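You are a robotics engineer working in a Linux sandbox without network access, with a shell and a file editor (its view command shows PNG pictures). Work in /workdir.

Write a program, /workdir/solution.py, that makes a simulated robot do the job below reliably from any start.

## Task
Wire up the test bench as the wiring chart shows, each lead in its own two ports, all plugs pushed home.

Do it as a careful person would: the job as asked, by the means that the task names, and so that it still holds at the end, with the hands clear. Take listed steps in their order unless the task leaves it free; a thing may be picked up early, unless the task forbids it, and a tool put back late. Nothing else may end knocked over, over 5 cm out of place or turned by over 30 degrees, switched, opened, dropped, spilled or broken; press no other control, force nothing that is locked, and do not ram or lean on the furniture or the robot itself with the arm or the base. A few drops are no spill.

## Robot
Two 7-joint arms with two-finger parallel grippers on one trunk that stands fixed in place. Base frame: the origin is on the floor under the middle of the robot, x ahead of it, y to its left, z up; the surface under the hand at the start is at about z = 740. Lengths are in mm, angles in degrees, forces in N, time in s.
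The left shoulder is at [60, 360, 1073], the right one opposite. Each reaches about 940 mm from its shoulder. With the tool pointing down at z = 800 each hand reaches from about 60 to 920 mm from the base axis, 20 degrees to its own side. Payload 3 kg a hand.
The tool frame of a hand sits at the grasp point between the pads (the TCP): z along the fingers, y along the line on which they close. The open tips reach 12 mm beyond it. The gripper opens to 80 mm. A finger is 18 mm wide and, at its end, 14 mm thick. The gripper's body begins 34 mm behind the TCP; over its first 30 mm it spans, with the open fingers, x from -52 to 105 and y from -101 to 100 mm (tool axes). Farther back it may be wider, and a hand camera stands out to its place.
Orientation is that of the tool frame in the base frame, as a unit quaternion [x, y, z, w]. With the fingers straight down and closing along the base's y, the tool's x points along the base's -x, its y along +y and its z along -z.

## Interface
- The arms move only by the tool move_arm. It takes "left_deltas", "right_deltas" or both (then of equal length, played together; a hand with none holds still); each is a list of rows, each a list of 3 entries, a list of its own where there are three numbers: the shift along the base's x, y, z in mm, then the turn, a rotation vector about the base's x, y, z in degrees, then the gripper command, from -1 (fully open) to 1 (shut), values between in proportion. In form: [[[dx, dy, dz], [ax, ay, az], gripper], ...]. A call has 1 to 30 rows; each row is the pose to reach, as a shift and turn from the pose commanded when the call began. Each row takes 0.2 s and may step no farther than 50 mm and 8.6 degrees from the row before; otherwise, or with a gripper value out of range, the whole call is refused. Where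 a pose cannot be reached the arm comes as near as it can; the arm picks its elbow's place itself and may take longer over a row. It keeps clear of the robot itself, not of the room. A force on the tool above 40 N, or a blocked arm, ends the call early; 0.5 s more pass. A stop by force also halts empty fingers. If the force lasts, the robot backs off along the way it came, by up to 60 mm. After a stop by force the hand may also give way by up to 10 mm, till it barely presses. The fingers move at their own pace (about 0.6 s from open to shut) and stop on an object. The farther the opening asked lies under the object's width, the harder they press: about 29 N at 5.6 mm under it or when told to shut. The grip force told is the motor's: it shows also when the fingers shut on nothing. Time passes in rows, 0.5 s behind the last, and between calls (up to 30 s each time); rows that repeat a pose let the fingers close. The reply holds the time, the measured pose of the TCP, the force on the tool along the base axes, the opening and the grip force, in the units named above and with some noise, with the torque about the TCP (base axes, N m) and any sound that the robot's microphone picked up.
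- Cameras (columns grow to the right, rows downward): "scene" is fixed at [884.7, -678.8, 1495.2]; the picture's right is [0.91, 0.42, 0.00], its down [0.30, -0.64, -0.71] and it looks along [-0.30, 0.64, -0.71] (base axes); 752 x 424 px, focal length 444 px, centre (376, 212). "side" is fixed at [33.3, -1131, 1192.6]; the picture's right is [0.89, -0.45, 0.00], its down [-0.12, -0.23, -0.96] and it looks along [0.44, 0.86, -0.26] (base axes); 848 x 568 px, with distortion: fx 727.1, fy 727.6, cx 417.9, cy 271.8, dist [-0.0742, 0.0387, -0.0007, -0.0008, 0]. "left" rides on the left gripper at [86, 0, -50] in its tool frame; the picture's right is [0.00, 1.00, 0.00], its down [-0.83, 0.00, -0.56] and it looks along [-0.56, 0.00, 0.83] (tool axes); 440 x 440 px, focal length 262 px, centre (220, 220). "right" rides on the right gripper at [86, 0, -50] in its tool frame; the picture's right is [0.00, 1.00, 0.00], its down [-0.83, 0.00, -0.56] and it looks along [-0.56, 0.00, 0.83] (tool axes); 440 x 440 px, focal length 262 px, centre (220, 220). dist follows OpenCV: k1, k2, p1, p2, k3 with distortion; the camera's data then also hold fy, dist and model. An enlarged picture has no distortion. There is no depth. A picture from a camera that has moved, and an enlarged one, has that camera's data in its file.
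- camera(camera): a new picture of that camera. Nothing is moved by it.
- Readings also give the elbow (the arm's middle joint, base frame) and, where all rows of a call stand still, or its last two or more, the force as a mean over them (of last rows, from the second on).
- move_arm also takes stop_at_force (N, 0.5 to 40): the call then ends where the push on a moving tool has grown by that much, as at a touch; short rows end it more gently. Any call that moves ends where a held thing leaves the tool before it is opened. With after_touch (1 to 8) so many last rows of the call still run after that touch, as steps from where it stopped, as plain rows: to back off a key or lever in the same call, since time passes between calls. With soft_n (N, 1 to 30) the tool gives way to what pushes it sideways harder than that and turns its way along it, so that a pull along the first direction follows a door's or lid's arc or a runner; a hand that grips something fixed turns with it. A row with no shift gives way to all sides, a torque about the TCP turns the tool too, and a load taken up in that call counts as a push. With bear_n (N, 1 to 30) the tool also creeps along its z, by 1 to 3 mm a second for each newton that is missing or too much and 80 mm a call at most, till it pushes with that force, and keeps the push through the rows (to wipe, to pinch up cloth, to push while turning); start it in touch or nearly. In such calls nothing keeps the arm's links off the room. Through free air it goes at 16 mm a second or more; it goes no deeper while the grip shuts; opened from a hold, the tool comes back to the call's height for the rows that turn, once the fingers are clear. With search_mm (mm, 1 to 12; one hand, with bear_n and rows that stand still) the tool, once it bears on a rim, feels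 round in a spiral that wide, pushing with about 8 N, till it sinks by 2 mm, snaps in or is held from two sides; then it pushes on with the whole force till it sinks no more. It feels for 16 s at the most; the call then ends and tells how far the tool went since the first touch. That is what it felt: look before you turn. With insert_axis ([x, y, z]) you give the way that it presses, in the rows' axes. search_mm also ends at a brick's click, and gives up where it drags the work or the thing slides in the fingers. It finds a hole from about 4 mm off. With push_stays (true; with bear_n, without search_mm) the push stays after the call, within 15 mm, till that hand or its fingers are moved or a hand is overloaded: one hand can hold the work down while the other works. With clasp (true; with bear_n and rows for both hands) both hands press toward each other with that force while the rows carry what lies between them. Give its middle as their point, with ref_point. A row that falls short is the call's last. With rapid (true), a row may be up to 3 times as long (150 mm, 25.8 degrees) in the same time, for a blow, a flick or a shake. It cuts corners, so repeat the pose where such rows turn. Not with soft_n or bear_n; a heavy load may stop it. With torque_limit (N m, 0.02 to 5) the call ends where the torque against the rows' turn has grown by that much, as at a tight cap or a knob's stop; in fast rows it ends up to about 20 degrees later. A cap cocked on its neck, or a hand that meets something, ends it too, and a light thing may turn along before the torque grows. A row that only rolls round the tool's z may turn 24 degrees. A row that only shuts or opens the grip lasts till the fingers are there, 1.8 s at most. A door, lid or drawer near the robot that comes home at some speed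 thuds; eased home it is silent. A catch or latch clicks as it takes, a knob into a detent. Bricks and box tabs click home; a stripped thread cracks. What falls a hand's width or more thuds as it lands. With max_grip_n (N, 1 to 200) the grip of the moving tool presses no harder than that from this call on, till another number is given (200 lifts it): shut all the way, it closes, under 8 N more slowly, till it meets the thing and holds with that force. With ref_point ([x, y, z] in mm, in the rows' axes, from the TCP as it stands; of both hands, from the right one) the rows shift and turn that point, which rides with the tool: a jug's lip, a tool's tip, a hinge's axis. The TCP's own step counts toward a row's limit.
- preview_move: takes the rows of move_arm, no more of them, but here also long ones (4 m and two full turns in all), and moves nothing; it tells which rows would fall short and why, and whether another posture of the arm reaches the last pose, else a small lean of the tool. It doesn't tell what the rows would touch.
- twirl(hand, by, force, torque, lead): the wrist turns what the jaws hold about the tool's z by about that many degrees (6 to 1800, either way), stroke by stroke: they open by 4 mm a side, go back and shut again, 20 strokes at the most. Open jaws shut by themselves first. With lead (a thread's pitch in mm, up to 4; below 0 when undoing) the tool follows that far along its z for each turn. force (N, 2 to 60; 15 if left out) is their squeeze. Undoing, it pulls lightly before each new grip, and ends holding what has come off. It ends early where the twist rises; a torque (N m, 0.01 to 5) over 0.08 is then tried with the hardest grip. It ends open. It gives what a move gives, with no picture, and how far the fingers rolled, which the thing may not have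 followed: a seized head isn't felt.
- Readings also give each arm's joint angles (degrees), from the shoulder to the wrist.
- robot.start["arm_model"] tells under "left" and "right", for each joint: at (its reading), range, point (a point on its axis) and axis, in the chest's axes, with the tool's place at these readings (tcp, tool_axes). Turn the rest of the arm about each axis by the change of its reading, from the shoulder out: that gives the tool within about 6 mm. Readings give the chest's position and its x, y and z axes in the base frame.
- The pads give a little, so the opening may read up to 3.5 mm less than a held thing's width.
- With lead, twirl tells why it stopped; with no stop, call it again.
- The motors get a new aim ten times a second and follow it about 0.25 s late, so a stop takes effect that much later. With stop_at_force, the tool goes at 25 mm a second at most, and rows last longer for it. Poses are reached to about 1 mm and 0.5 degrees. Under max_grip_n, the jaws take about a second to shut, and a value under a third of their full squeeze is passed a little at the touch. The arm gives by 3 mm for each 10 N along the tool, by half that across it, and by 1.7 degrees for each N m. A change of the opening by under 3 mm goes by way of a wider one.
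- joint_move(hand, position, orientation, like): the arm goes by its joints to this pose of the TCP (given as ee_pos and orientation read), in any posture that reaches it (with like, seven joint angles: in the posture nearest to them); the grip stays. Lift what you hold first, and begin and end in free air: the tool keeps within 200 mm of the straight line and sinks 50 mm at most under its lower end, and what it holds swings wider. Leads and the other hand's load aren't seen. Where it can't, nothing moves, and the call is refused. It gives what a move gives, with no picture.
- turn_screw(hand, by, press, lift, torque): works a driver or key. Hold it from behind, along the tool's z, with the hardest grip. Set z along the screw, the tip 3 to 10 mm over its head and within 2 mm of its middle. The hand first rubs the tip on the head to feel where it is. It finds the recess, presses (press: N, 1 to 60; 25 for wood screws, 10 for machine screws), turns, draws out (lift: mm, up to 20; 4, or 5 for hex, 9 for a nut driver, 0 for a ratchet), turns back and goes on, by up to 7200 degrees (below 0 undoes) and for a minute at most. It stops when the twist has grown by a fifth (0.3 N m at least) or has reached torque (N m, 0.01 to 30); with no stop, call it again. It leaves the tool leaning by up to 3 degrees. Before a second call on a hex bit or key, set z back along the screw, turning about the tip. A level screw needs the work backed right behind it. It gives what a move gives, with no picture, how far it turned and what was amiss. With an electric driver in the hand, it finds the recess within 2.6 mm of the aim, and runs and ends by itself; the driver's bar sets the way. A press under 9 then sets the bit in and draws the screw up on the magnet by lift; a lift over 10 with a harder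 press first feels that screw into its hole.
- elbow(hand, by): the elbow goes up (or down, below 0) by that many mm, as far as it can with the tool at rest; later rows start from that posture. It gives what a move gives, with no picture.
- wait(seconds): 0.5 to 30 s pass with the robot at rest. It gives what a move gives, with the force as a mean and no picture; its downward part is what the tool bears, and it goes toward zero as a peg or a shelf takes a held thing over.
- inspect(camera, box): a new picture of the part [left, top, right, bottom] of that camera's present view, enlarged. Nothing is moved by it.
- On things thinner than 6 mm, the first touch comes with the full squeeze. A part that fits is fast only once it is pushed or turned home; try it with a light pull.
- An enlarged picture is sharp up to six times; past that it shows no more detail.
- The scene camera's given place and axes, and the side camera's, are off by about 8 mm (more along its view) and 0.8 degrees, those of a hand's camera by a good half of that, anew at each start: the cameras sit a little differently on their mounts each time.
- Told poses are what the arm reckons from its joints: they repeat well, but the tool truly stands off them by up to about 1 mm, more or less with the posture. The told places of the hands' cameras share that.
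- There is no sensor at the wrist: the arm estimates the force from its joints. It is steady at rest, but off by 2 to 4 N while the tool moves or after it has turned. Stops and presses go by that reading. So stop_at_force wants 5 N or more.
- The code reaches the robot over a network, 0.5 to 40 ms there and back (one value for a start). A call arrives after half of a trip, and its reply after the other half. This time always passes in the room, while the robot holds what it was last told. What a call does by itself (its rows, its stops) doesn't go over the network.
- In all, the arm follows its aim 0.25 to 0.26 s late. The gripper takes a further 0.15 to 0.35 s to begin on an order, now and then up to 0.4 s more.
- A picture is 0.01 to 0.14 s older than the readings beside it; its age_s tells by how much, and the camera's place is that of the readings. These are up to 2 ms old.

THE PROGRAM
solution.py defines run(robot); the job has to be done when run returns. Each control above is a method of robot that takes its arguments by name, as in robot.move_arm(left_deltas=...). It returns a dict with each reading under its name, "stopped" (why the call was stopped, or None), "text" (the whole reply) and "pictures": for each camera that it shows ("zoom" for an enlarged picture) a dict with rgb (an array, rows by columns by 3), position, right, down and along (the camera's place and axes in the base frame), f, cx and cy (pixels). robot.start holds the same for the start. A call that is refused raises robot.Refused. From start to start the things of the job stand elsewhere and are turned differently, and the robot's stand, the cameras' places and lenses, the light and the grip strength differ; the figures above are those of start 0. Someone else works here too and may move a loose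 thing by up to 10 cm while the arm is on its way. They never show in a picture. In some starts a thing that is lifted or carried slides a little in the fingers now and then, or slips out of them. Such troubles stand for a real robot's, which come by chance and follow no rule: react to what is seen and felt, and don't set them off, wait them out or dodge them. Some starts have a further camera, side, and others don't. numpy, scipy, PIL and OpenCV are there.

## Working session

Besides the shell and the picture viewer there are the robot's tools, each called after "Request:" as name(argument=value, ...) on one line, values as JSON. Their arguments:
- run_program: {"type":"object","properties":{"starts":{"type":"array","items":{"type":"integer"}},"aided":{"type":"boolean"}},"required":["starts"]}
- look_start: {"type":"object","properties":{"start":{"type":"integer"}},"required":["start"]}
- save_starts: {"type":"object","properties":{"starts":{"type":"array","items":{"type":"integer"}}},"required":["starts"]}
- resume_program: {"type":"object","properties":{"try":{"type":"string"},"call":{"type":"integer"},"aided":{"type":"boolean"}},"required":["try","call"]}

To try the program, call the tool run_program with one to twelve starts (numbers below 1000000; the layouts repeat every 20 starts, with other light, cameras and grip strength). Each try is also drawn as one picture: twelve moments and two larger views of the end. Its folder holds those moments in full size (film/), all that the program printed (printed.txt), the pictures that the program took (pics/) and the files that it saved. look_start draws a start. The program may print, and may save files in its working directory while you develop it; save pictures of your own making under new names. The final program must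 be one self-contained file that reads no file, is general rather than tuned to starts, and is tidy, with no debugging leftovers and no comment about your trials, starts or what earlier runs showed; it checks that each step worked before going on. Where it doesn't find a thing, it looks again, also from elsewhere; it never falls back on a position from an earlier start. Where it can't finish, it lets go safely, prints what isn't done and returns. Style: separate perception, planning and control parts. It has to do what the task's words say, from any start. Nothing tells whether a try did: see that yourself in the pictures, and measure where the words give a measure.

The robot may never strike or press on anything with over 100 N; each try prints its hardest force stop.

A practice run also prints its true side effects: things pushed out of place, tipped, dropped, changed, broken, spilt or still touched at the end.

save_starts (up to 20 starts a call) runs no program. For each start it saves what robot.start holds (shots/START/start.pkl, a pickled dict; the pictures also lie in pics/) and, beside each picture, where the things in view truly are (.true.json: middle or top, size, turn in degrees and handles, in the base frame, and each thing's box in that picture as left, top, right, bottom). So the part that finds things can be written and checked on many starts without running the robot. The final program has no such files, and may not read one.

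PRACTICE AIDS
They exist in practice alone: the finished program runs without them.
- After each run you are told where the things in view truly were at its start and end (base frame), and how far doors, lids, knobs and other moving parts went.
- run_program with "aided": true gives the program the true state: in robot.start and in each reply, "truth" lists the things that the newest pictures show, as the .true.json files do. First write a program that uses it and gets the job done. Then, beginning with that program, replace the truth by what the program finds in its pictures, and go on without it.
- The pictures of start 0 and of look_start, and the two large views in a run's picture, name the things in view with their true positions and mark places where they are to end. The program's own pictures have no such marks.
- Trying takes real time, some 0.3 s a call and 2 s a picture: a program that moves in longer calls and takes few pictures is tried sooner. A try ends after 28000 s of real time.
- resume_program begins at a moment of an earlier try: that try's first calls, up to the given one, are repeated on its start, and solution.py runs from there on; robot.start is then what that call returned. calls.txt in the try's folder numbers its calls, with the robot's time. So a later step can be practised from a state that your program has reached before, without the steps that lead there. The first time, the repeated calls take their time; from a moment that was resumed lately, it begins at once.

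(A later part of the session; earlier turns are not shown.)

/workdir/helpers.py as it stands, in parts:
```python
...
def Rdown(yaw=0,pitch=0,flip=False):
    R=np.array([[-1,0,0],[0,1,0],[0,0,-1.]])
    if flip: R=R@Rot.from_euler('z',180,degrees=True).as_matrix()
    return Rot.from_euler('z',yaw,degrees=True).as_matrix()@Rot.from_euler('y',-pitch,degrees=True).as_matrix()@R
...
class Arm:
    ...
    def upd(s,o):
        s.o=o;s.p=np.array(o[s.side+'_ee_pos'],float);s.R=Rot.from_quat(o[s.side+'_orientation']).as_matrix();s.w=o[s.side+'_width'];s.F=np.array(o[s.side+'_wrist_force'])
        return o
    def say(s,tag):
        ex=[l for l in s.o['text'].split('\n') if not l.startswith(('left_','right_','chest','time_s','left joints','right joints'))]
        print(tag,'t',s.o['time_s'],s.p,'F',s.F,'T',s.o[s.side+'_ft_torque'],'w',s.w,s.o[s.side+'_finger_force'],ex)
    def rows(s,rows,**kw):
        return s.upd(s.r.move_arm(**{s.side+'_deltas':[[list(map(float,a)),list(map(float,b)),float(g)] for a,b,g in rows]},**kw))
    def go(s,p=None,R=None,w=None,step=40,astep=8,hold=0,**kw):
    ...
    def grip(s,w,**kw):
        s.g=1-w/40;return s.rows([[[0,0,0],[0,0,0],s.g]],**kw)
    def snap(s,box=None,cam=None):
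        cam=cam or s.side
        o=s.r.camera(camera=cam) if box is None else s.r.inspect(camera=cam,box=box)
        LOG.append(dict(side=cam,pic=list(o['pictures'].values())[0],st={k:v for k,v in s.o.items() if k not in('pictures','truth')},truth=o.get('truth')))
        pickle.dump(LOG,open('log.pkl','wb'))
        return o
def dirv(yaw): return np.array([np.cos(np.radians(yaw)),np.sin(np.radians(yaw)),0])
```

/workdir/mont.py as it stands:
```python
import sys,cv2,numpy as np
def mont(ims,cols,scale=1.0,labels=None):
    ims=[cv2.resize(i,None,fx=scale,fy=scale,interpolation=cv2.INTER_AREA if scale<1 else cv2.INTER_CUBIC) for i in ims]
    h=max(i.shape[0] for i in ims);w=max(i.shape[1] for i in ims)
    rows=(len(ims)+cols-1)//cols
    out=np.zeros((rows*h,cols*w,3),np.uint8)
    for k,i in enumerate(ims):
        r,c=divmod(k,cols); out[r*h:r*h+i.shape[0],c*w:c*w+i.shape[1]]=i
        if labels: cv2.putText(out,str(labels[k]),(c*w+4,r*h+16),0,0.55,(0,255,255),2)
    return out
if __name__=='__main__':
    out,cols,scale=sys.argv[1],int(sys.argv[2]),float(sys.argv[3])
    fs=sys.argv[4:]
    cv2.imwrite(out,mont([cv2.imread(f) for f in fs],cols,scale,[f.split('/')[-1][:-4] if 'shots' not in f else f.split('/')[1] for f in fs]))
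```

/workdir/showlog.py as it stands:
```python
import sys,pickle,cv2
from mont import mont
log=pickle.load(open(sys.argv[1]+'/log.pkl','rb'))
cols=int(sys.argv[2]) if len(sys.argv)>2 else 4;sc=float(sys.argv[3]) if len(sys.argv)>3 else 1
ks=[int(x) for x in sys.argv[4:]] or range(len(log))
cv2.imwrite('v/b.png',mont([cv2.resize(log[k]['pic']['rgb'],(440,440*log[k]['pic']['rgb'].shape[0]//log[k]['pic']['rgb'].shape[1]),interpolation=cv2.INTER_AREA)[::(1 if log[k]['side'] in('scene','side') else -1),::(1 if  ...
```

View /workdir/v/a.png

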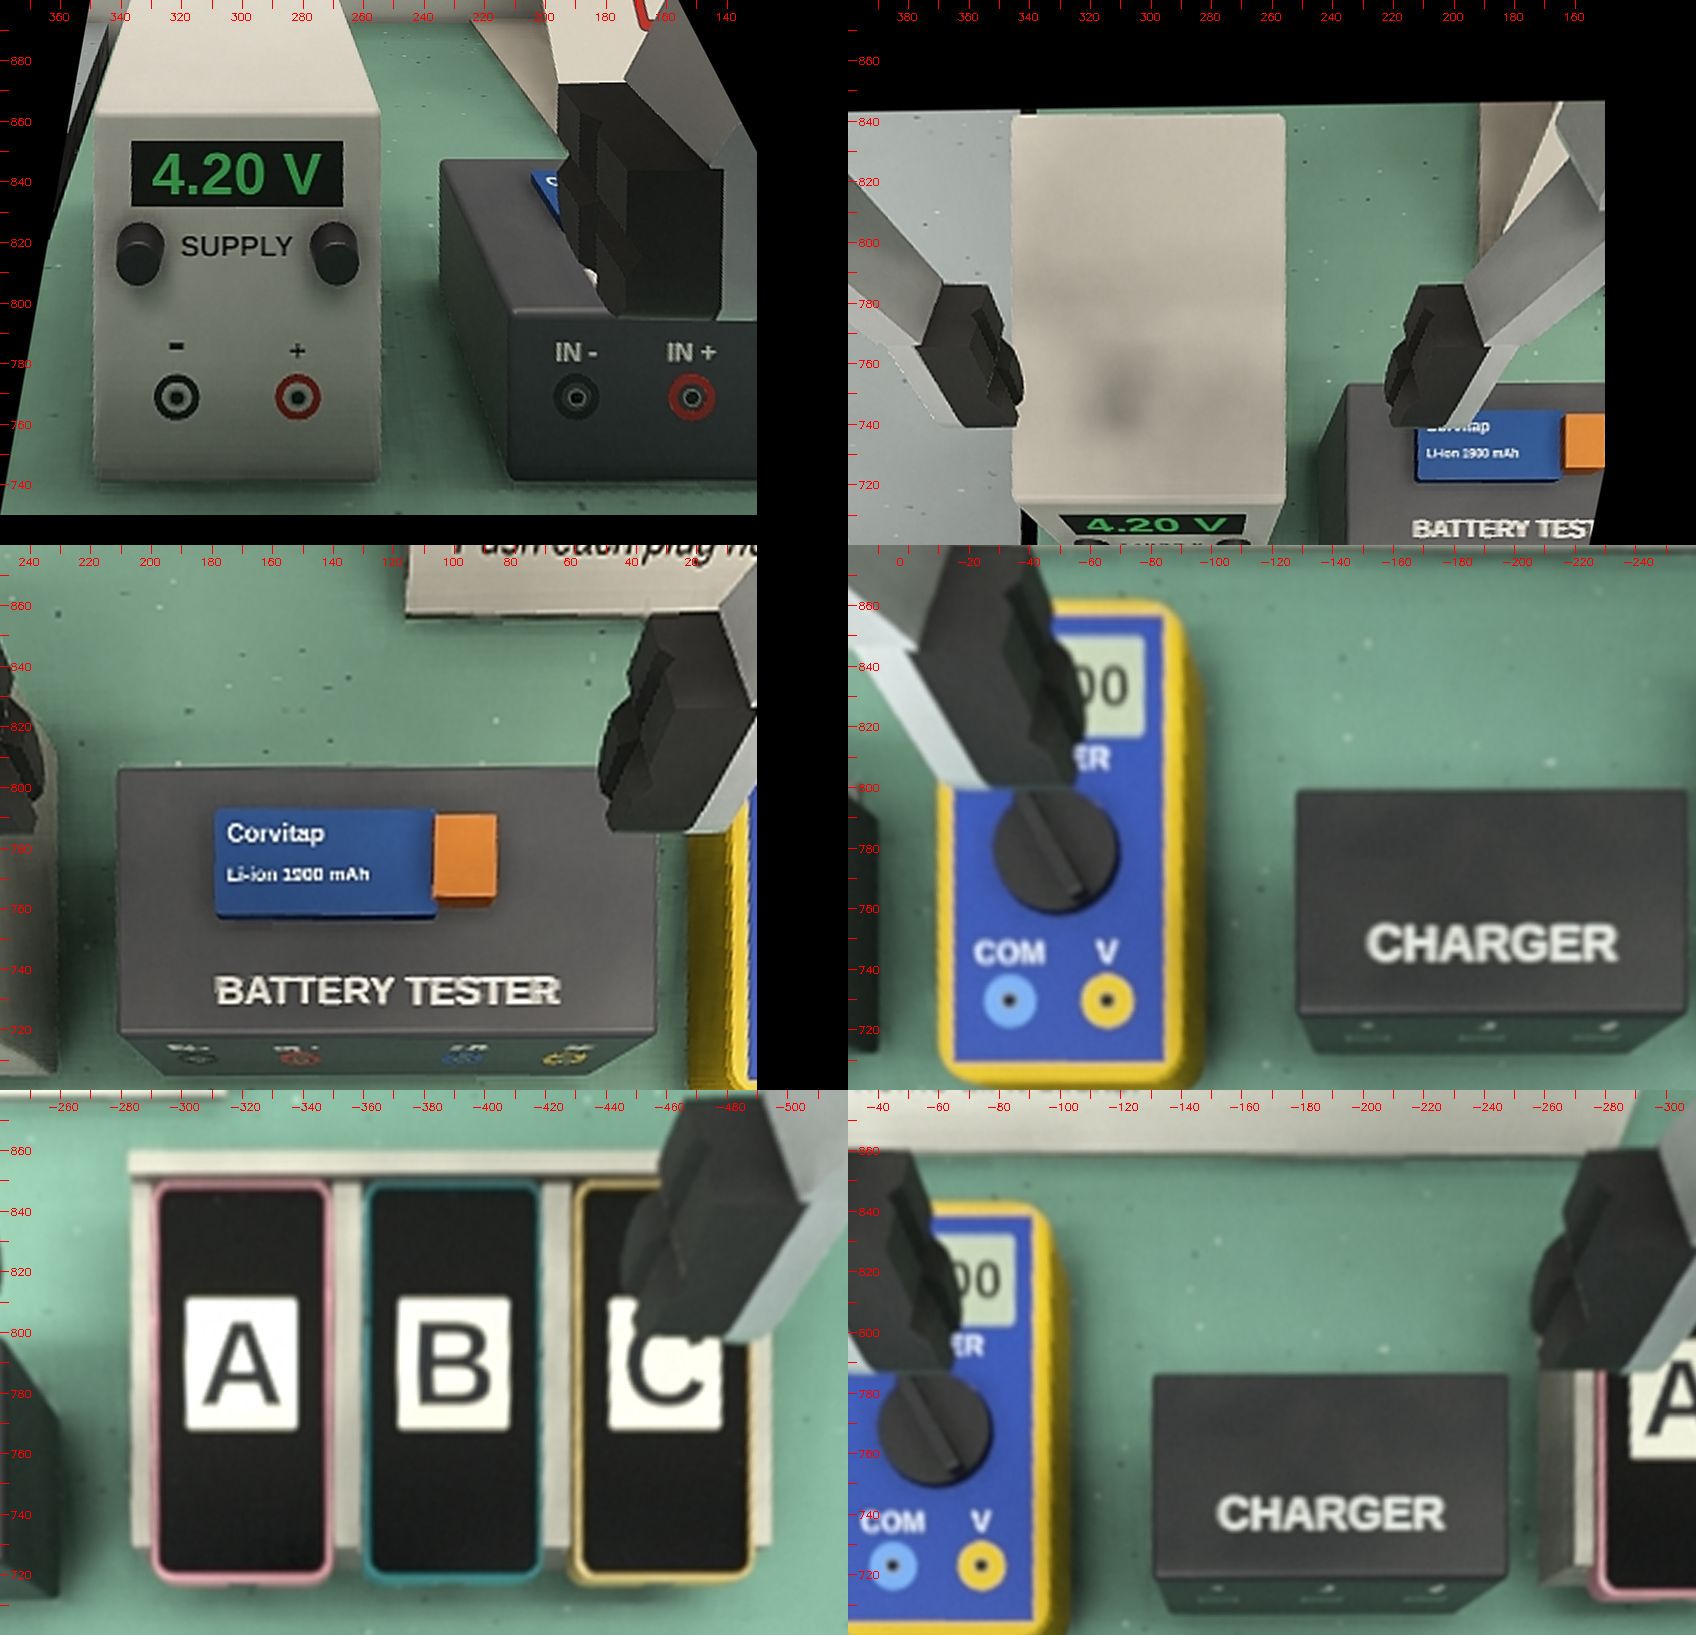

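```bash
cd /workdir; cat helpers.py > solution.py; cat >> solution.py <<'E'
def proj(c,P):
    d=np.array(P)-c['position'];z=d@c['along']
    return c['cx']+c['f']*(d@c['right'])/z,c['cy']+c['f']*(d@c['down'])/z
def run(robot):
    L=Arm(robot,'left');Rr=Arm(robot,'right')
    def side(a,r=130):
        c=robot.start['pictures']['side'];u,v=proj(c,a.p+[-30,0,10])
        a.snap([int(u-r),int(v-r),int(u+r),int(v+r)],'side')
    def spin(a,ang):
        R0=a.R.copy()
        for k in (1,2): a.go(R=R0@Rot.from_euler('z',ang*k/2,degrees=True).as_matrix(),astep=8)
    def pick(a,c,yaw,tilt,fromfront):
        t=np.radians(tilt);down=9*np.sin(t)+12.4*np.cos(t)
        g=np.array([c[0],c[1],0])+(11.3-fromfront)*dirv(yaw);R=Rdown(yaw,tilt,True)
        a.go(g+[0,0,830],R,w=30);a.snap();a.go(g+[0,0,740+down+6],R);a.say('above')
        a.go(g+[0,0,740+down+0.8],R,step=2,stop_at_force=6);a.say('down');a.snap([110,200,330,420])
        a.grip(0);a.say('grip');dz=a.p[2]-745.5
        a.go(a.p+[0,0,30]);a.say('lift');a.snap([110,200,330,420])
        return dz
    sg={'left':1,'right':-1}
    a=L
    a.go([560,300,950]);spin(a,180);a.say('flipped');print(a.o['left_joint angles'])
    dz=pick(a,(656,299),18,38,15)
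    P=np.array([718,320,770])+[-28-8,0,dz];R=Rdown(0,38,True)
    a.go(P+[-50,0,0],R);a.snap();a.go(P,R);a.go(P,R);a.say('pre');a.snap([110,150,330,370])
    a.rows([[[0,0,0],[0,0,0],1]]*3,bear_n=15,search_mm=4,insert_axis=[1,0,0]);a.say('search');a.snap([110,150,330,370]);side(a)
    a.grip(24);a.go(a.p-60*a.R[:,2]);a.snap()
    for a,c,yaw,port in ((L,(594,55),21,(729.5,-36,772)),(Rr,(632,-107),9,(729.5,-68,772))):
        if a is Rr:
            L.go([520,250,950]);a.go([560,-200,950]);spin(a,-180)
        else: a.go([580,100,900])
        dz=pick(a,c,yaw,45,17);print(a.o[a.side+'_joint angles']);side(a)
        a.go([640,port[1],850],Rdown(0,45,True));side(a);spin(a,-90*sg[a.side]);side(a);spin(a,-90*sg[a.side]);side(a);a.say('spun');print(a.o[a.side+'_joint angles'])
        R=Rdown(0,45);P=np.array(port)+[-dz,0,30+8]
        a.go(P+[0,0,30],R);a.snap([110,150,330,370]);a.go(P,R);a.go(P,R);a.say('pre');a.snap([110,150,330,370]);side(a)
        a.rows([[[0,0,0],[0,0,0],1]]*3,bear_n=15,search_mm=4,insert_axis=[0,0,-1]);a.say('search');side(a)
        a.grip(22);a.go(a.p-60*a.R[:,2]);side(a);a.go(a.p+[-40,0,60]);side(a)
    Rr.go([500,-300,1000],Rdown())
E
```

```text
(no output)
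```

Request:
run_program(starts=[0], aided=true)

```text
start 0: the program ran to its end; ended at 99 s after 88 calls; force stops 0; side effects: none; picture: runs/007_start0/film.png
truly, at the start (base frame, mm): black lead middle [535.0, 288.0, 743.0]; black plug middle [640.0, 349.0, 745.0], turned -72.0 degrees; black plug middle [656.0, 299.0, 745.0], turned -72.0 degrees; red lead middle [540.0, 157.0, 743.0]; red plug middle [660.0, 175.0, 745.0], turned -93.0 degrees; red plug middle [657.0, 124.0, 745.0], turned -93.0 degrees; blue lead middle [492.0, 3.0, 743.0]; blue plug middle [594.0, 55.0, 745.0], turned -69.0 degrees; blue plug middle [618.0, 10.0, 745.0], turned -81.0 degrees; yellow lead middle [513.0, -115.0, 744.0]; yellow plug middle [622.0, -60.0, 745.0], turned -65.0 degrees; yellow plug middle [632.0, -107.0, 745.0], turned -81.0 degrees; white lead middle [540.0, -204.0, 743.0]; white plug middle [645.0, -172.0, 744.0], turned -95.0 degrees; white plug middle [665.0, -228.0, 743.0], turned -87.0 degrees; green lead middle [496.0, -209.0, 742.0]
truly, at the end (base frame, mm): black lead middle [564.0, 304.0, 749.0]; black plug middle [641.0, 350.0, 746.0], turned -80.0 degrees; black plug middle [707.0, 320.0, 770.0], turned -90.0 degrees; red lead middle [540.0, 157.0, 743.0]; red plug middle [660.0, 175.0, 745.0], turned -93.0 degrees; red plug middle [657.0, 124.0, 745.0], turned -93.0 degrees; blue lead middle [677.0, -55.0, 773.0]; blue plug middle [729.0, -34.0, 783.0], turned 92.0 degrees; blue plug middle [638.0, 83.0, 746.0], turned -175.0 degrees; yellow lead middle [511.0, -113.0, 744.0]; yellow plug middle [621.0, -61.0, 746.0], turned -73.0 degrees; yellow plug middle [632.0, -107.0, 746.0], turned -80.0 degrees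; white lead middle [540.0, -204.0, 743.0]; white plug middle [645.0, -172.0, 744.0], turned -95.0 degrees; white plug middle [665.0, -228.0, 743.0], turned -87.0 degrees; green lead middle [496.0, -209.0, 742.0]
.   52.8 757. ] F [ 0.6  0.4 -0.1] T [0.0, 0.03, -0.06] w 29.8 0.1 []
grip t 29.6 [589.1  52.9 757. ] F [-0.1  0.7  0.1] T [-0.03, 0.0, -0.1] w 9.7 28.4 []
lift t 30.4 [588.7  53.8 786.7] F [ 0.1  0.7 -1. ] T [-0.05, -0.22, -0.38] w 9.7 29.5 []
[96.5, 68.0, -53.1, 121.3, 44.6, 4.5, -134.1]
spun t 39.0 [640.6 -36.8 850.3] F [ 7.3  5.1 -0.1] T [-0.56, 0.17, -0.24] w 9.7 28.8 []
[97.0, 74.8, -61.5, 104.0, 82.7, 14.1, -2.2]
pre t 41.7 [718.1 -36.2 809.7] F [ 8.5  5.2 -0.5] T [-0.82, 0.16, -0.41] w 9.7 28.7 []
search t 45.1 [718.4 -34.  788.7] F [ 7.9  6.9 -2.2] T [-0.8, -0.11, -0.33] w 9.7 28.9 ['the left tool went since the first touch: [0.1, 1.0, -13.0]', 'heard: snap', 'stopped in row 3 (left hand): it sank and bears again, or is held from two sides; the commanded pose is now the measured one']
STOP t 64.4 [ 626.1 -107.3  782.1] F [ 3.6 -0.2 -2.2] T [-0.26, -0.02, -0.11] w 30.2 0.1 ['right hand out of reach, approached as far as the arm can: row 2 (row 2: joint 6 at its end (1 is at the shoulder); short by 20.0 mm and 0.0 degrees)']
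above t 64.4 [ 626.1 -107.3  782.1] F [ 3.6 -0.2 -2.2] T [-0.26, -0.02, -0.11] w 30.2 0.1 ['right hand out of reach, approached as far as the arm can: row 2 (row 2: joint 6 at its end (1 is at the shoulder); short by 20.0 mm and 0.0 degrees)']
STOP t 66.3 [ 626.4 -106.5  772.4] F [-1.5  0.  -0.3] T [0.0, -0.26, -0.11] w 30.2 0.2 ['right hand out of reach, approached as far as the arm can: row 7 (row 7: joint 6 at its end (1 is at the shoulder); short by 4.0 mm and 0.0 degrees)']
down t 66.3 [ 626.4 -106.5  772.4] F [-1.5  0.  -0.3] T [0.0, -0.26, -0.11] w 30.2 0.2 ['right hand out of reach, approached as far as the arm can: row 7 (row 7: joint 6 at its end (1 is at the shoulder); short by 4.0 mm and 0.0 degrees)']
grip t 67.5 [ 626.5 -106.5  772.4] F [-2.2 -0.3  0.1] T [-0.02, -0.27, -0.05] w 2.5 29.5 []
lift t 68.2 [ 626.3 -106.9  802.4] F [-1.3  1.9 -0.5] T [-0.15, -0.22, -0.24] w 2.5 28.8 []
[62.4, 49.1, -37.8, 129.4, -5.2, -30.8, -138.2]
spun t 76.5 [640.3 -67.8 850.8] F [-2.6 -1.1  0.1] T [0.31, 0.0, 0.38] w 2.5 28.5 []
[49.5, 41.7, -8.7, 113.2, 70.9, -25.6, -31.9]
pre t 79.2 [702.8 -67.4 808.9] F [-2.2 -1.4  0.5] T [0.47, 0.07, 0.32] w 2.5 28.9 []
search t 92.2 [693.1 -70.5 778.9] F [-1.9 -0.4  2. ] T [0.24, 0.29, 0.2] w 2.3 28.5 ['the right tool went since the first touch: [-9.4, -2.7, -10.5]', 'stopped in row 3 (right hand): it sank and bears again, or is held from two sides; the commanded pose is now the measured one']
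```

```bash
cd /workdir; sed -e 's/; the commanded pose.*//' -e "s/'stops so far[^']*'//" runs/007_start0/printed.txt | cut -c1-230 | head -11; python3 showlog.py runs/007_start0 6 0.7 0 1 2 3 4 5 6 7 8 9 10 11 12 13 14 15 16 17 18 19 20
```

```text
flipped t 7.7 [559.9 299.9 950.6] F [-6.  -4.8 -0.4] T [0.75, -0.68, -0.26] w 80.0 0.1 []
[1.6, 2.3, 5.2, 135.3, 0.0, 42.1, -173.0]
above t 10.4 [652.9 298.  760.5] F [-5.2 -5.2  1.6] T [0.72, -0.13, 0.08] w 30.0 0.1 []
down t 11.5 [651.5 297.6 756.3] F [-0.6  1.7 -1.4] T [-0.14, -0.01, -0.11] w 30.0 0.1 []
grip t 12.6 [651.5 297.6 756.3] F [-0.4  1.1 -2.5] T [-0.18, -0.12, -0.04] w 9.9 29.4 []
lift t 13.3 [652.  297.7 785.8] F [-0.9 -0.4 -1.6] T [0.11, 0.0, -0.15] w 9.9 28.5 []
pre t 16.4 [681.9 319.7 780.5] F [-1.1  0.2 -1.4] T [-0.11, -0.05, -0.15] w 9.9 29.4 []
search t 21.7 [703.4 319.9 781.3] F [-0.2 -0.2 -0.9] T [-0.14, 0.15, -0.3] w 9.9 29.0 ['the left tool went since the first touch: [5.7, 0.1, 0.3]', 'heard: snap', 'stopped in row 3 (left hand): it sank and bears again, or is held 
above t 27.6 [588.2  52.4 759.6] F [-1.1 -0.1 -0.3] T [-0.06, 0.02, 0.03] w 29.8 0.1 []
down t 28.5 [589.   52.8 757. ] F [ 0.6  0.4 -0.1] T [0.0, 0.03, -0.06] w 29.8 0.1 []
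grip t 29.6 [589.1  52.9 757. ] F [-0.1  0.7  0.1] T [-0.03, 0.0, -0.1] w 9.7 28.4 []
```

View /workdir/v/b.png

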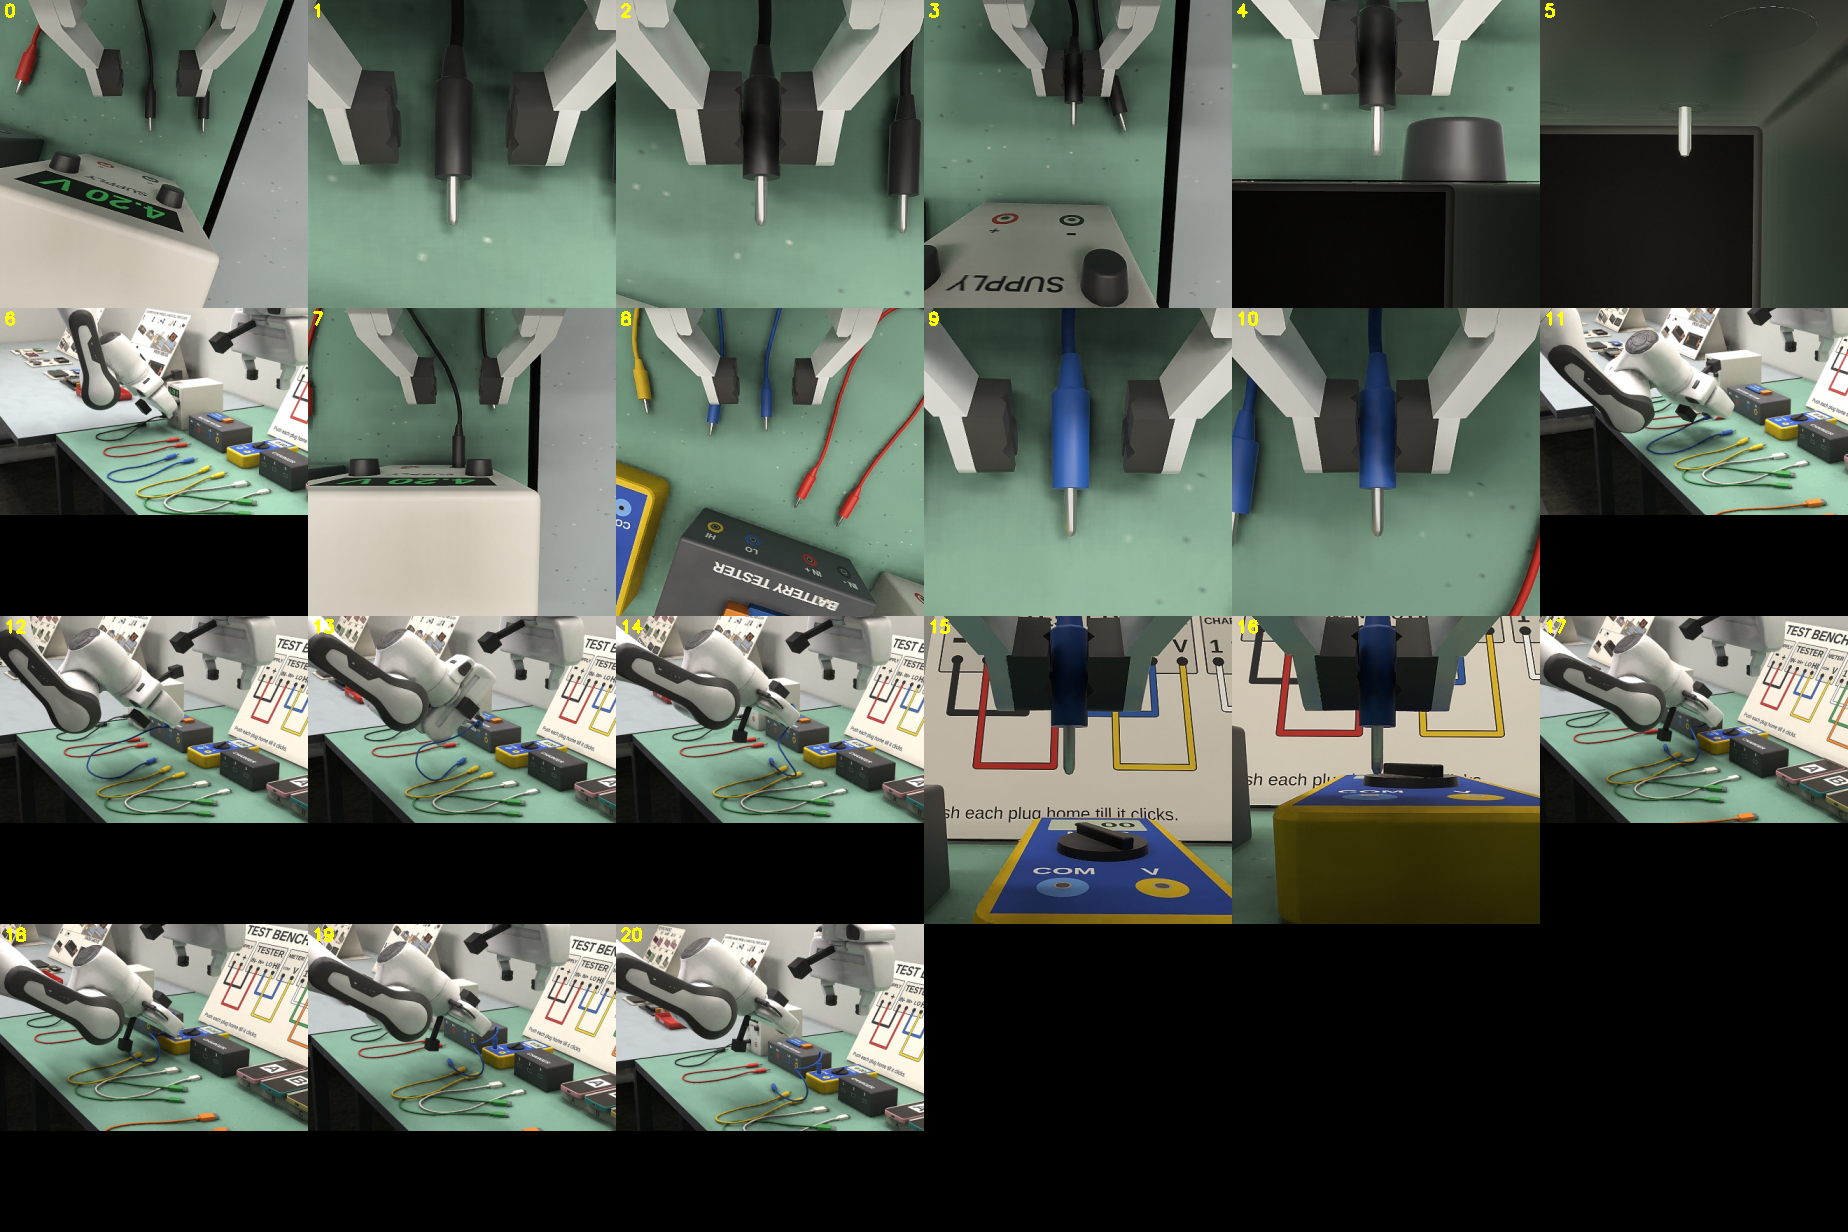

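```bash
cd /workdir; cat > kin.py <<'E'
import numpy as np,pickle
from scipy.spatial.transform import Rotation as Rot
from helpers import Rdown
class Kin:
    def __init__(s,m,chest):
        s.at=np.array(m['at']);s.rng=np.array(m['range']);s.pt=np.array(m['point'])+chest;s.ax=np.array(m['axis']);s.ax/=np.linalg.norm(s.ax,axis=1)[:,None]
        s.tcp=np.array(m['tcp'])+chest;s.R0=np.array(m['tool_axes']).T
    def fk(s,q):
        R=np.eye(3);t=np.zeros(3);P=[];A=[]
        Rs=Rot.from_rotvec(s.ax*np.radians(q-s.at)[:,None]).as_matrix()
        for i in range(7):
            P.append(R@s.pt[i]+t);A.append(R@s.ax[i])
            t=t+R@(s.pt[i]-Rs[i]@s.pt[i]);R=R@Rs[i]
        return R@s.tcp+t,R@s.R0,np.array(P),np.array(A)
    def ik(s,p,R,q,margin=3,it=60):
        q=np.array(q,float)
        for _ in range(it):
            x,Rx,P,A=s.fk(q);e=np.r_[(p-x)/300,Rot.from_matrix(R@Rx.T).as_rotvec()]
            if np.abs(e).max()<1e-3: return q
            J=np.vstack([np.cross(A,x-P).T/300,A.T]);free=np.ones(7)
            for _ in range(2):
                Jf=J*free;dq=np.degrees(Jf.T@np.linalg.solve(Jf@Jf.T+1e-3*np.eye(6),e))
                free*=~(((q<=s.rng[:,0]+margin)&(dq<0))|((q>=s.rng[:,1]-margin)&(dq>0)))
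            q=np.clip(q+dq*min(1,20/max(np.abs(dq).max(),1e-9)),s.rng[:,0]+margin,s.rng[:,1]-margin)
        return None
if __name__=='__main__':
    st=pickle.load(open('shots/0/start.pkl','rb'))
    K=Kin(st['arm_model']['left'],np.array(st['chest position']))
    print(K.fk(np.array([97.0, 74.8, -61.5, 104.0, 82.7, 14.1, -2.2]))[:3])
    rg=np.random.default_rng(0)
    for nm,p,R in (('sup near',[590,300,781],Rdown(0,35,True)),('sup pick near',[470,300,756],Rdown(0,35,True)),('met pick',[590,50,757],Rdown(0,45,True)),('met pick near',[470,50,757],Rdown(0,45,True)),('met near',[612,-40,790],Rdown(0,45)),('met far',[765,-100,790],Rdown(0,45))):
        S=[K.ik(np.array(p),R,rg.uniform(*K.rng.T)*[.6,.6,.6,1,1,1,1]) for _ in range(150)];S=[q for q in S if q is not None and q[1]>-20]
        print(nm,len(S))
        S.sort(key=lambda q:q[4])
        for q in S[::max(1,len(S)//9)]: print('   ',q.round(),K.fk(q)[2][3].round(),K.fk(q)[2][4].round())
E
python3 kin.py
```

```text
(array([640.42628777, -37.08387471, 850.48326573]), array([[-0.70416645, -0.00175559,  0.71003531],
       [-0.00604993,  0.99997586, -0.00352779],
       [-0.71001154, -0.00677836, -0.70415947]]), array([[  60.        ,  360.        , 1073.        ],
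       [  60.        ,  360.        , 1073.        ],
       [  22.81594271,   57.31126659, 1155.88236572],
       [  93.5222019 ,   38.27164149, 1117.95905378],
       [ 431.53446955,  -40.20031115,  933.87157576],
       [ 431.53446955,  -40.20031115,  933.87157576],
       [ 569.47208793,  -36.6807227 ,  920.94849825]]))
sup near 59
    [   4.   31.    0.  122. -161.    8.  -15.] [ 292.  343. 1303.] [541. 323. 999.]
    [   4.   31.    0.  122. -161.    8.  -15.] [ 292.  343. 1302.] [541. 323. 999.]
    [  -4.   31.    7.  123. -155.   10.  -25.] [ 292.  365. 1303.] [536. 338. 996.]
    [ -19.   32.   20.  125. -145.   13.  -42.] [ 290.  409. 1299.] [525. 359. 988.]
    [ -82.   96.   70.  138. -141.   65. -112.] [ 178.  659. 1015.] [444. 381. 931.]
    [ -40.   38.   39.  128. -137.   22.  -61.] [ 282.  479. 1281.] [506. 377. 975.]
    [ -54.   47.   52.  131. -133.   30.  -74.] [ 269.  539. 1249.] [491. 385. 964.]
    [ 90.  79. -66. 134. 134.  44. 116.] [ 133.   43. 1098.] [440. 221. 928.]
    [ 44.  37. -30. 123. 156.   9.  49.] [ 266.  220. 1284.] [518. 233. 984.]
    [ 39.  35. -26. 122. 161.   8.  41.] [ 272.  236. 1289.] [525. 242. 988.]
sup pick near 41
    [ -14.   24.   19.  145. -161.   25.  -19.] [ 262.  384. 1329.] [419. 329. 973.]
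    [ -14.   24.   19.  145. -161.   25.  -19.] [ 262.  384. 1329.] [419. 329. 973.]
    [ -17.   25.   21.  145. -160.   25.  -21.] [ 262.  392. 1328.] [418. 332. 973.]
    [ -32.   28.   33.  146. -156.   28.  -31.] [ 261.  431. 1321.] [413. 346. 969.]
    [ -41.   31.   40.  147. -154.   30.  -39.] [ 258.  462. 1312.] [408. 355. 965.]
    [ -71.   53.   59.  151. -148.   44.  -70.] [ 217.  600. 1229.] [376. 382. 943.]
    [109.  81. -59. 151. 148.  46. 116.] [  23.   36. 1083.] [320. 221. 903.]
    [ 81.  45. -52. 145. 158.  26.  69.] [ 167.  113. 1258.] [377. 218. 944.]
    [ 79.  44. -51. 145. 159.  26.  67.] [ 171.  118. 1263.] [379. 219. 946.]
    [ 77.  43. -50. 145. 160.  25.  64.] [ 177.  126. 1269.] [383. 221. 948.]
    [ 77.  42. -50. 145. 161.  25.  63.] [ 180.  130. 1271.] [384. 222. 949.]
met pick 68
    [  78.   60.  -46.  100. -161.   -3.   41.] [ 183.   76. 1179.] [490.  -8. 950.]
    [  73.   56.  -44.  104. -140.    0.   15.] [ 199.   94. 1202.] [504.  27. 964.]
    [  64.   48.  -35.  108. -127.    7.   -8.] [ 225.  128. 1233.] [505.  62. 965.]
    [  16.   41.   16.  116. -123.   33.  -39.] [ 310.  265. 1261.] [492. 105. 952.]
    [  31.   40.   -0.  114. -122.   26.  -32.] [ 287.  223. 1264.] [496.  97. 956.]
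    [  84.   65.  -52.  126.  -14.  -23. -101.] [ 156.   60. 1160.] [432. 136. 892.]
    [  71.   56.  -29.  123.   34.  -25. -155.] [ 197.   88. 1191.] [387.  87. 847.]
    [  59.   53.  -15.  119.   50.  -30. -179.] [ 232.  113. 1199.] [381.  51. 841.]
    [ 87.  68. -46. 103. 144.  -1. 109.] [ 136.   49. 1138.] [424. -34. 884.]
    [ 83.  65. -45. 100. 160.  -3.  88.] [ 155.   57. 1151.] [445. -38. 905.]
met pick near 63
    [ -41.   91.   67.  141. -152.   90.  -72.] [ 348.  510. 1035.] [343. 134. 923.]
    [  87.   44.  -44.  126. -129.   11.    6.] [ 132.  101. 1259.] [385.  40. 965.]
    [  80.   40.  -38.  128. -126.   15.   -1.] [ 153.  120. 1275.] [386.  52. 966.]
    [  15.   33.   25.  134. -124.   44.  -29.] [ 279.  266. 1296.] [378.  93. 958.]
    [  70.   35.  -28.  129. -123.   21.   -9.] [ 179.  146. 1289.] [385.  64. 965.]
    [ 100.   60.  -47.  143.   11.  -25. -114.] [  65.   53. 1184.] [299. 131. 879.]
    [  93.   55.  -37.  141.   30.  -27. -135.] [  93.   62. 1201.] [279. 112. 859.]
    [109.  68. -50. 120. 151.   2. 116.] [  17.   44. 1142.] [296. -29. 876.]
    [108.  67. -50. 120. 154.   1. 112.] [  22.   44. 1146.] [300. -32. 880.]
met near 70
    [  78.   71.  -52.   77. -155.  -20. -136.] [ 188.   65. 1131.] [ 510. -101.  981.]
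    [ -17.   73.   64.  109. -130.   67.  109.] [ 381.  379. 1132.] [486.  43. 957.]
    [  -9.   61.   54.  108. -122.   57.  116.] [ 366.  339. 1184.] [493.  39. 963.]
    [  -8.   60.   53.  107. -122.   57.  116.] [ 365.  337. 1186.] [493.  39. 964.]
    [  87.   83.  -74.   87. -100.  -30. -176.] [ 157.   48. 1088.] [528. -45. 999.]
    [  87.   83.  -75.   87. -100.  -30. -177.] [ 157.   48. 1088.] [528. -45. 999.]
    [ 84.  61. -48. 114.  -5.  -8.  69.] [ 155.   66. 1179.] [443.  42. 914.]
    [ 86.  65. -43. 108.  55.  -5.  15.] [ 135.   52. 1153.] [406. -17. 876.]
    [ 57.  59.  -7.  87. 100. -30. -54.] [ 237.  102. 1168.] [ 429. -111.  900.]
    [ 72.  65. -33.  78. 153. -20. -93.] [ 199.   73. 1142.] [ 468. -128.  939.]
met far 37
    [  -1.   96.   77.   65. -136.   62.   82.] [ 374.  287. 1022.] [610. -13. 928.]
    [   8.   79.   49.   62. -111.   48.   91.] [ 369.  254. 1082.] [619. -12. 937.]
    [ 22.  70.  21.  62. -88.  35.  93.] [ 349.  213. 1111.] [622. -12. 940.]
    [ 37.  67.  -5.  63. -61.  23.  88.] [ 323.  172. 1119.] [617. -12. 935.]
    [ 47.  69. -22.  66. -38.  16.  79.] [ 301.  144. 1115.] [607. -13. 925.]
    [ 56.  73. -35.  68. -10.  13.  63.] [ 277.  117. 1100.] [591. -21. 908.]
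    [ 61.  76. -40.  68.   7.  12.  53.] [ 264.  105. 1087.] [581. -30. 899.]
    [ 67.  84. -51.  66.  36.  16.  36.] [ 243.   90. 1057.] [568. -48. 886.]
    [ 70.  88. -58.  64.  51.  19.  29.] [ 233.   85. 1038.] [564. -57. 882.]
    [ 72.  92. -64.  63.  60.  22.  26.] [ 227.   84. 1024.] [562. -61. 880.]
```

```bash
cd /workdir; cat helpers.py > solution.py; sed -e '/^from helpers/d' -e '/^if __name__/,$d' kin.py >> solution.py; cat >> solution.py <<'E'
import time
def preview(a,poses):
    rows=[]
    for p,R in poses:
        rows.append([list(map(float,np.array(p)-a.p)),list(map(float,Rot.from_matrix(R@a.R.T).as_rotvec(degrees=True))),float(a.g)])
    return a.r.preview_move(**{a.side+'_deltas':rows})
def run(robot):
    L=Arm(robot,'left');a=L;Rr=Arm(robot,'right')
    Rr.go([450,-400,1000])
    K=Kin(robot.start['arm_model']['left'],np.array(robot.start['chest position']))
    def jm(p,R,like):
        try:
            a.upd(robot.joint_move(hand=a.side,position=list(map(float,p)),orientation=list(map(float,Rot.from_matrix(R).as_quat())),like=like));a.say('jm');print(a.o['left_joint angles'])
        except robot.Refused as e: print('refused',e)
    def sup(tilt):
        rg=np.random.default_rng(0);bad=0
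        for k in range(30):
            x0=rg.uniform(605,765);y=rg.uniform(200,400);x=x0-rg.uniform(45,170);yp=min(y+rg.uniform(-200,80),420);yaw=rg.uniform(-40,40)
            R=Rdown(yaw,tilt,True);R0=Rdown(0,tilt,True)
            t=time.time()
            o=preview(a,[([x,yp,830],R),([x,yp,756],R),([x,yp,800],R),([x0-70,y,790],R0),([x0-15,y,781],R0),([x0-60,y,840],R0)])
            if k==0: print(o,time.time()-t)
            if 'short' in o['text']: bad+=1;print(np.round([x0,y,x,yp,yaw]),o['text'][:230].replace('\n',' '))
        print('BAD',bad)
    def met():
        rg=np.random.default_rng(0);bad=0
        for k in range(20):
            x0=rg.uniform(605,765);y=rg.uniform(-140,40);x=x0-rg.uniform(45,170);yp=y+rg.uniform(-100,170);yaw=rg.uniform(-40,40)
            R=Rdown(yaw,45,True);R0=Rdown(0,45,True);res=[]
            for sg in (1,-1):
                o=preview(a,[([x,yp,830],R),([x,yp,756],R),([x,yp,800],R),([x0-70,y,850],R0)]+[([x0-70,y,850],R0@Rot.from_euler('z',sg*t,degrees=True).as_matrix()) for t in (60,120,180)]+[([x0,y,850],Rdown(0,45)),([x0,y,788],Rdown(0,45))])
                res.append(o['text'][:130].replace('\n',' ') if 'short' in o['text'] else 'ok')
            if 'ok' not in res: bad+=1
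            print(np.round([x0,y,x,yp,yaw]),res)
        print('BAD',bad)
    a.go([560,280,1000])
    jm([560,280,950],Rdown(0,36,True),[-19,22,20,125,-145,13,-42]);sup(36)
    jm([600,0,880],Rdown(0,45,True),[40,40,-10,114,-122,20,-30]);met()
    jm([560,280,950],Rdown(0,36,True),[60,45,-40,125,150,20,70]);sup(36)
    jm([600,0,880],Rdown(0,45,True),[96,68,-53,121,44,4,-134]);met()
    jm([560,280,950],Rdown(0,0),[5,5,5,130,0,45,5])
E
```

```text
(no output)
```

Request:
run_program(starts=[0], aided=true)

```text
start 0: the program ran to its end; ended at 25 s after 147 calls; force stops 0; side effects: none; picture: runs/008_start0/film.png
truly, at the start (base frame, mm): black lead middle [535.0, 288.0, 743.0]; black plug middle [640.0, 349.0, 745.0], turned -72.0 degrees; black plug middle [656.0, 299.0, 745.0], turned -72.0 degrees; red lead middle [540.0, 157.0, 743.0]; red plug middle [660.0, 175.0, 745.0], turned -93.0 degrees; red plug middle [657.0, 124.0, 745.0], turned -93.0 degrees; blue lead middle [492.0, 3.0, 743.0]; blue plug middle [594.0, 55.0, 745.0], turned -69.0 degrees; blue plug middle [618.0, 10.0, 745.0], turned -81.0 degrees; yellow lead middle [513.0, -115.0, 744.0]; yellow plug middle [622.0, -60.0, 745.0], turned -65.0 degrees; yellow plug middle [632.0, -107.0, 745.0], turned -81.0 degrees; white lead middle [540.0, -204.0, 743.0]; white plug middle [645.0, -172.0, 744.0], turned -95.0 degrees; white plug middle [665.0, -228.0, 743.0], turned -87.0 degrees; green lead middle [496.0, -209.0, 742.0]
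truly, at the end (base frame, mm): black lead middle [535.0, 288.0, 743.0]; black plug middle [640.0, 349.0, 745.0], turned -72.0 degrees; black plug middle [656.0, 299.0, 745.0], turned -72.0 degrees; red lead middle [540.0, 157.0, 743.0]; red plug middle [660.0, 175.0, 745.0], turned -93.0 degrees; red plug middle [657.0, 124.0, 745.0], turned -93.0 degrees; blue lead middle [492.0, 3.0, 743.0]; blue plug middle [594.0, 55.0, 745.0], turned -69.0 degrees; blue plug middle [618.0, 10.0, 745.0], turned -81.0 degrees; yellow lead middle [513.0, -115.0, 744.0]; yellow plug middle [622.0, -60.0, 745.0], turned -65.0 degrees; yellow plug middle [632.0, -107.0, 745.0], turned -81.0 degrees; white lead middle [540.0, -204.0, 743.0]; white plug middle [645.0, -172.0, 744.0], turned -95.0 degrees; white plug middle [665.0, -228.0, 743.0], turned -87.0 degrees; green lead middle [496.0, -209.0, 742.0]
 743.0], 'size': [12.0, 7.0, 36.0], 'yaw': -87.0, 'tilt': 90, 'foot_top_z': [740.0, 747.0]}, {'name': 'green lead', 'centre': [496.0, -209.0, 742.0], 'corners': [[588.0, -246.0, 745.0], [455.0, -142.0, 742.0], [425.0, -194.0, 742.0], [559.0, -290.0, 743.0]], 'top_z': 745.0}], 'pictures': {}} 1.017420768737793
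[707. 254. 657.  59.  25.] left hand would fall short: row 1, 2, 3 (row 1: joint 5, 6 at its end (1 is at the shoulder); short by 40.0 mm and 4.0 degrees; another posture of the arm reaches the last pose)
[736. 201. 583.  10.  18.] left hand would fall short: row 1 (row 1: joint 5, 6 at its end (1 is at the shoulder); short by 13.0 mm and 1.0 degrees; another posture of the arm reaches the last pose)
[747. 245. 625.  69.  27.] left hand would fall short: row 1, 2, 3 (row 1: joint 5, 6 at its end (1 is at the shoulder); short by 22.0 mm and 3.0 degrees; another posture of the arm reaches the last pose)
[703. 206. 568.  10.  21.] left hand would fall short: row 1, 2, 3 (row 1: joint 5, 6 at its end (1 is at the shoulder); short by 18.0 mm and 1.0 degrees; another posture of the arm reaches the last pose)
BAD 4
jm t 20.3 [6.002e+02 3.000e-01 8.801e+02] F [-4.4 -4.6  0.5] T [0.58, 0.1, 0.1] w 80.0 0.1 []
[89.8, 47.4, -49.6, 124.8, 28.5, -7.3, -149.6]
[ 707.  -91.  657. -187.   25.] ['ok', 'ok']
[751. -31. 615.  16.  35.] ['ok', 'ok']
[ 736. -140.  583. -230.   18.] ['left hand would fall short: row 1 (row 1: the arm would meet the other arm; short by 6.0 mm and 0.0 degrees; another posture of th', 'left hand would fall short: row 1 (row 1: the arm would meet the other arm; short by 6.0 mm and 0.0 degrees; another posture of th']
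[633.  15. 520.  -4.  -6.] ['ok', 'ok']
[ 610. -118.  481.  -43.    9.] ['ok', 'ok']
[666.  39. 499. 125.  12.] ['ok', 'ok']
[715. -70. 653.  25.   2.] ['ok', 'ok']
[655. -53. 498. 100. -11.] ['ok', 'ok']
[696. -82. 577. -91.  -9.] ['ok', 'ok']
[ 747.  -99.  625. -176.   27.] ['ok', 'ok']
[ 731.  -97.  576. -181.  -13.] ['ok', 'ok']
[629. -59. 485. -97. -36.] ['ok', 'ok']
[ 670. -104.  613.  -48.  -16.] ['ok', 'ok']
[ 713. -104.  550. -106.  -32.] ['ok', 'ok']
[706.  27. 606. 185.  -0.] ['ok', 'ok']
[673. -28. 504. 128.  -3.] ['ok', 'ok']
[726. -50. 615.  62.  -7.] ['ok', 'ok']
[723. -12. 561. -81.  18.] ['ok', 'ok']
[753.  34. 707. 167.  38.] ['ok', 'ok']
[ 758. -113.  592.   27.   26.] ['ok', 'ok']
BAD 1
jm t 24.9 [560.3 279.9 949.9] F [ 0.5 -0.2  1. ] T [0.05, 0.18, -0.02] w 80.0 0.1 []
[11.8, 3.0, -2.7, 134.5, 0.5, 42.6, 8.9]
```

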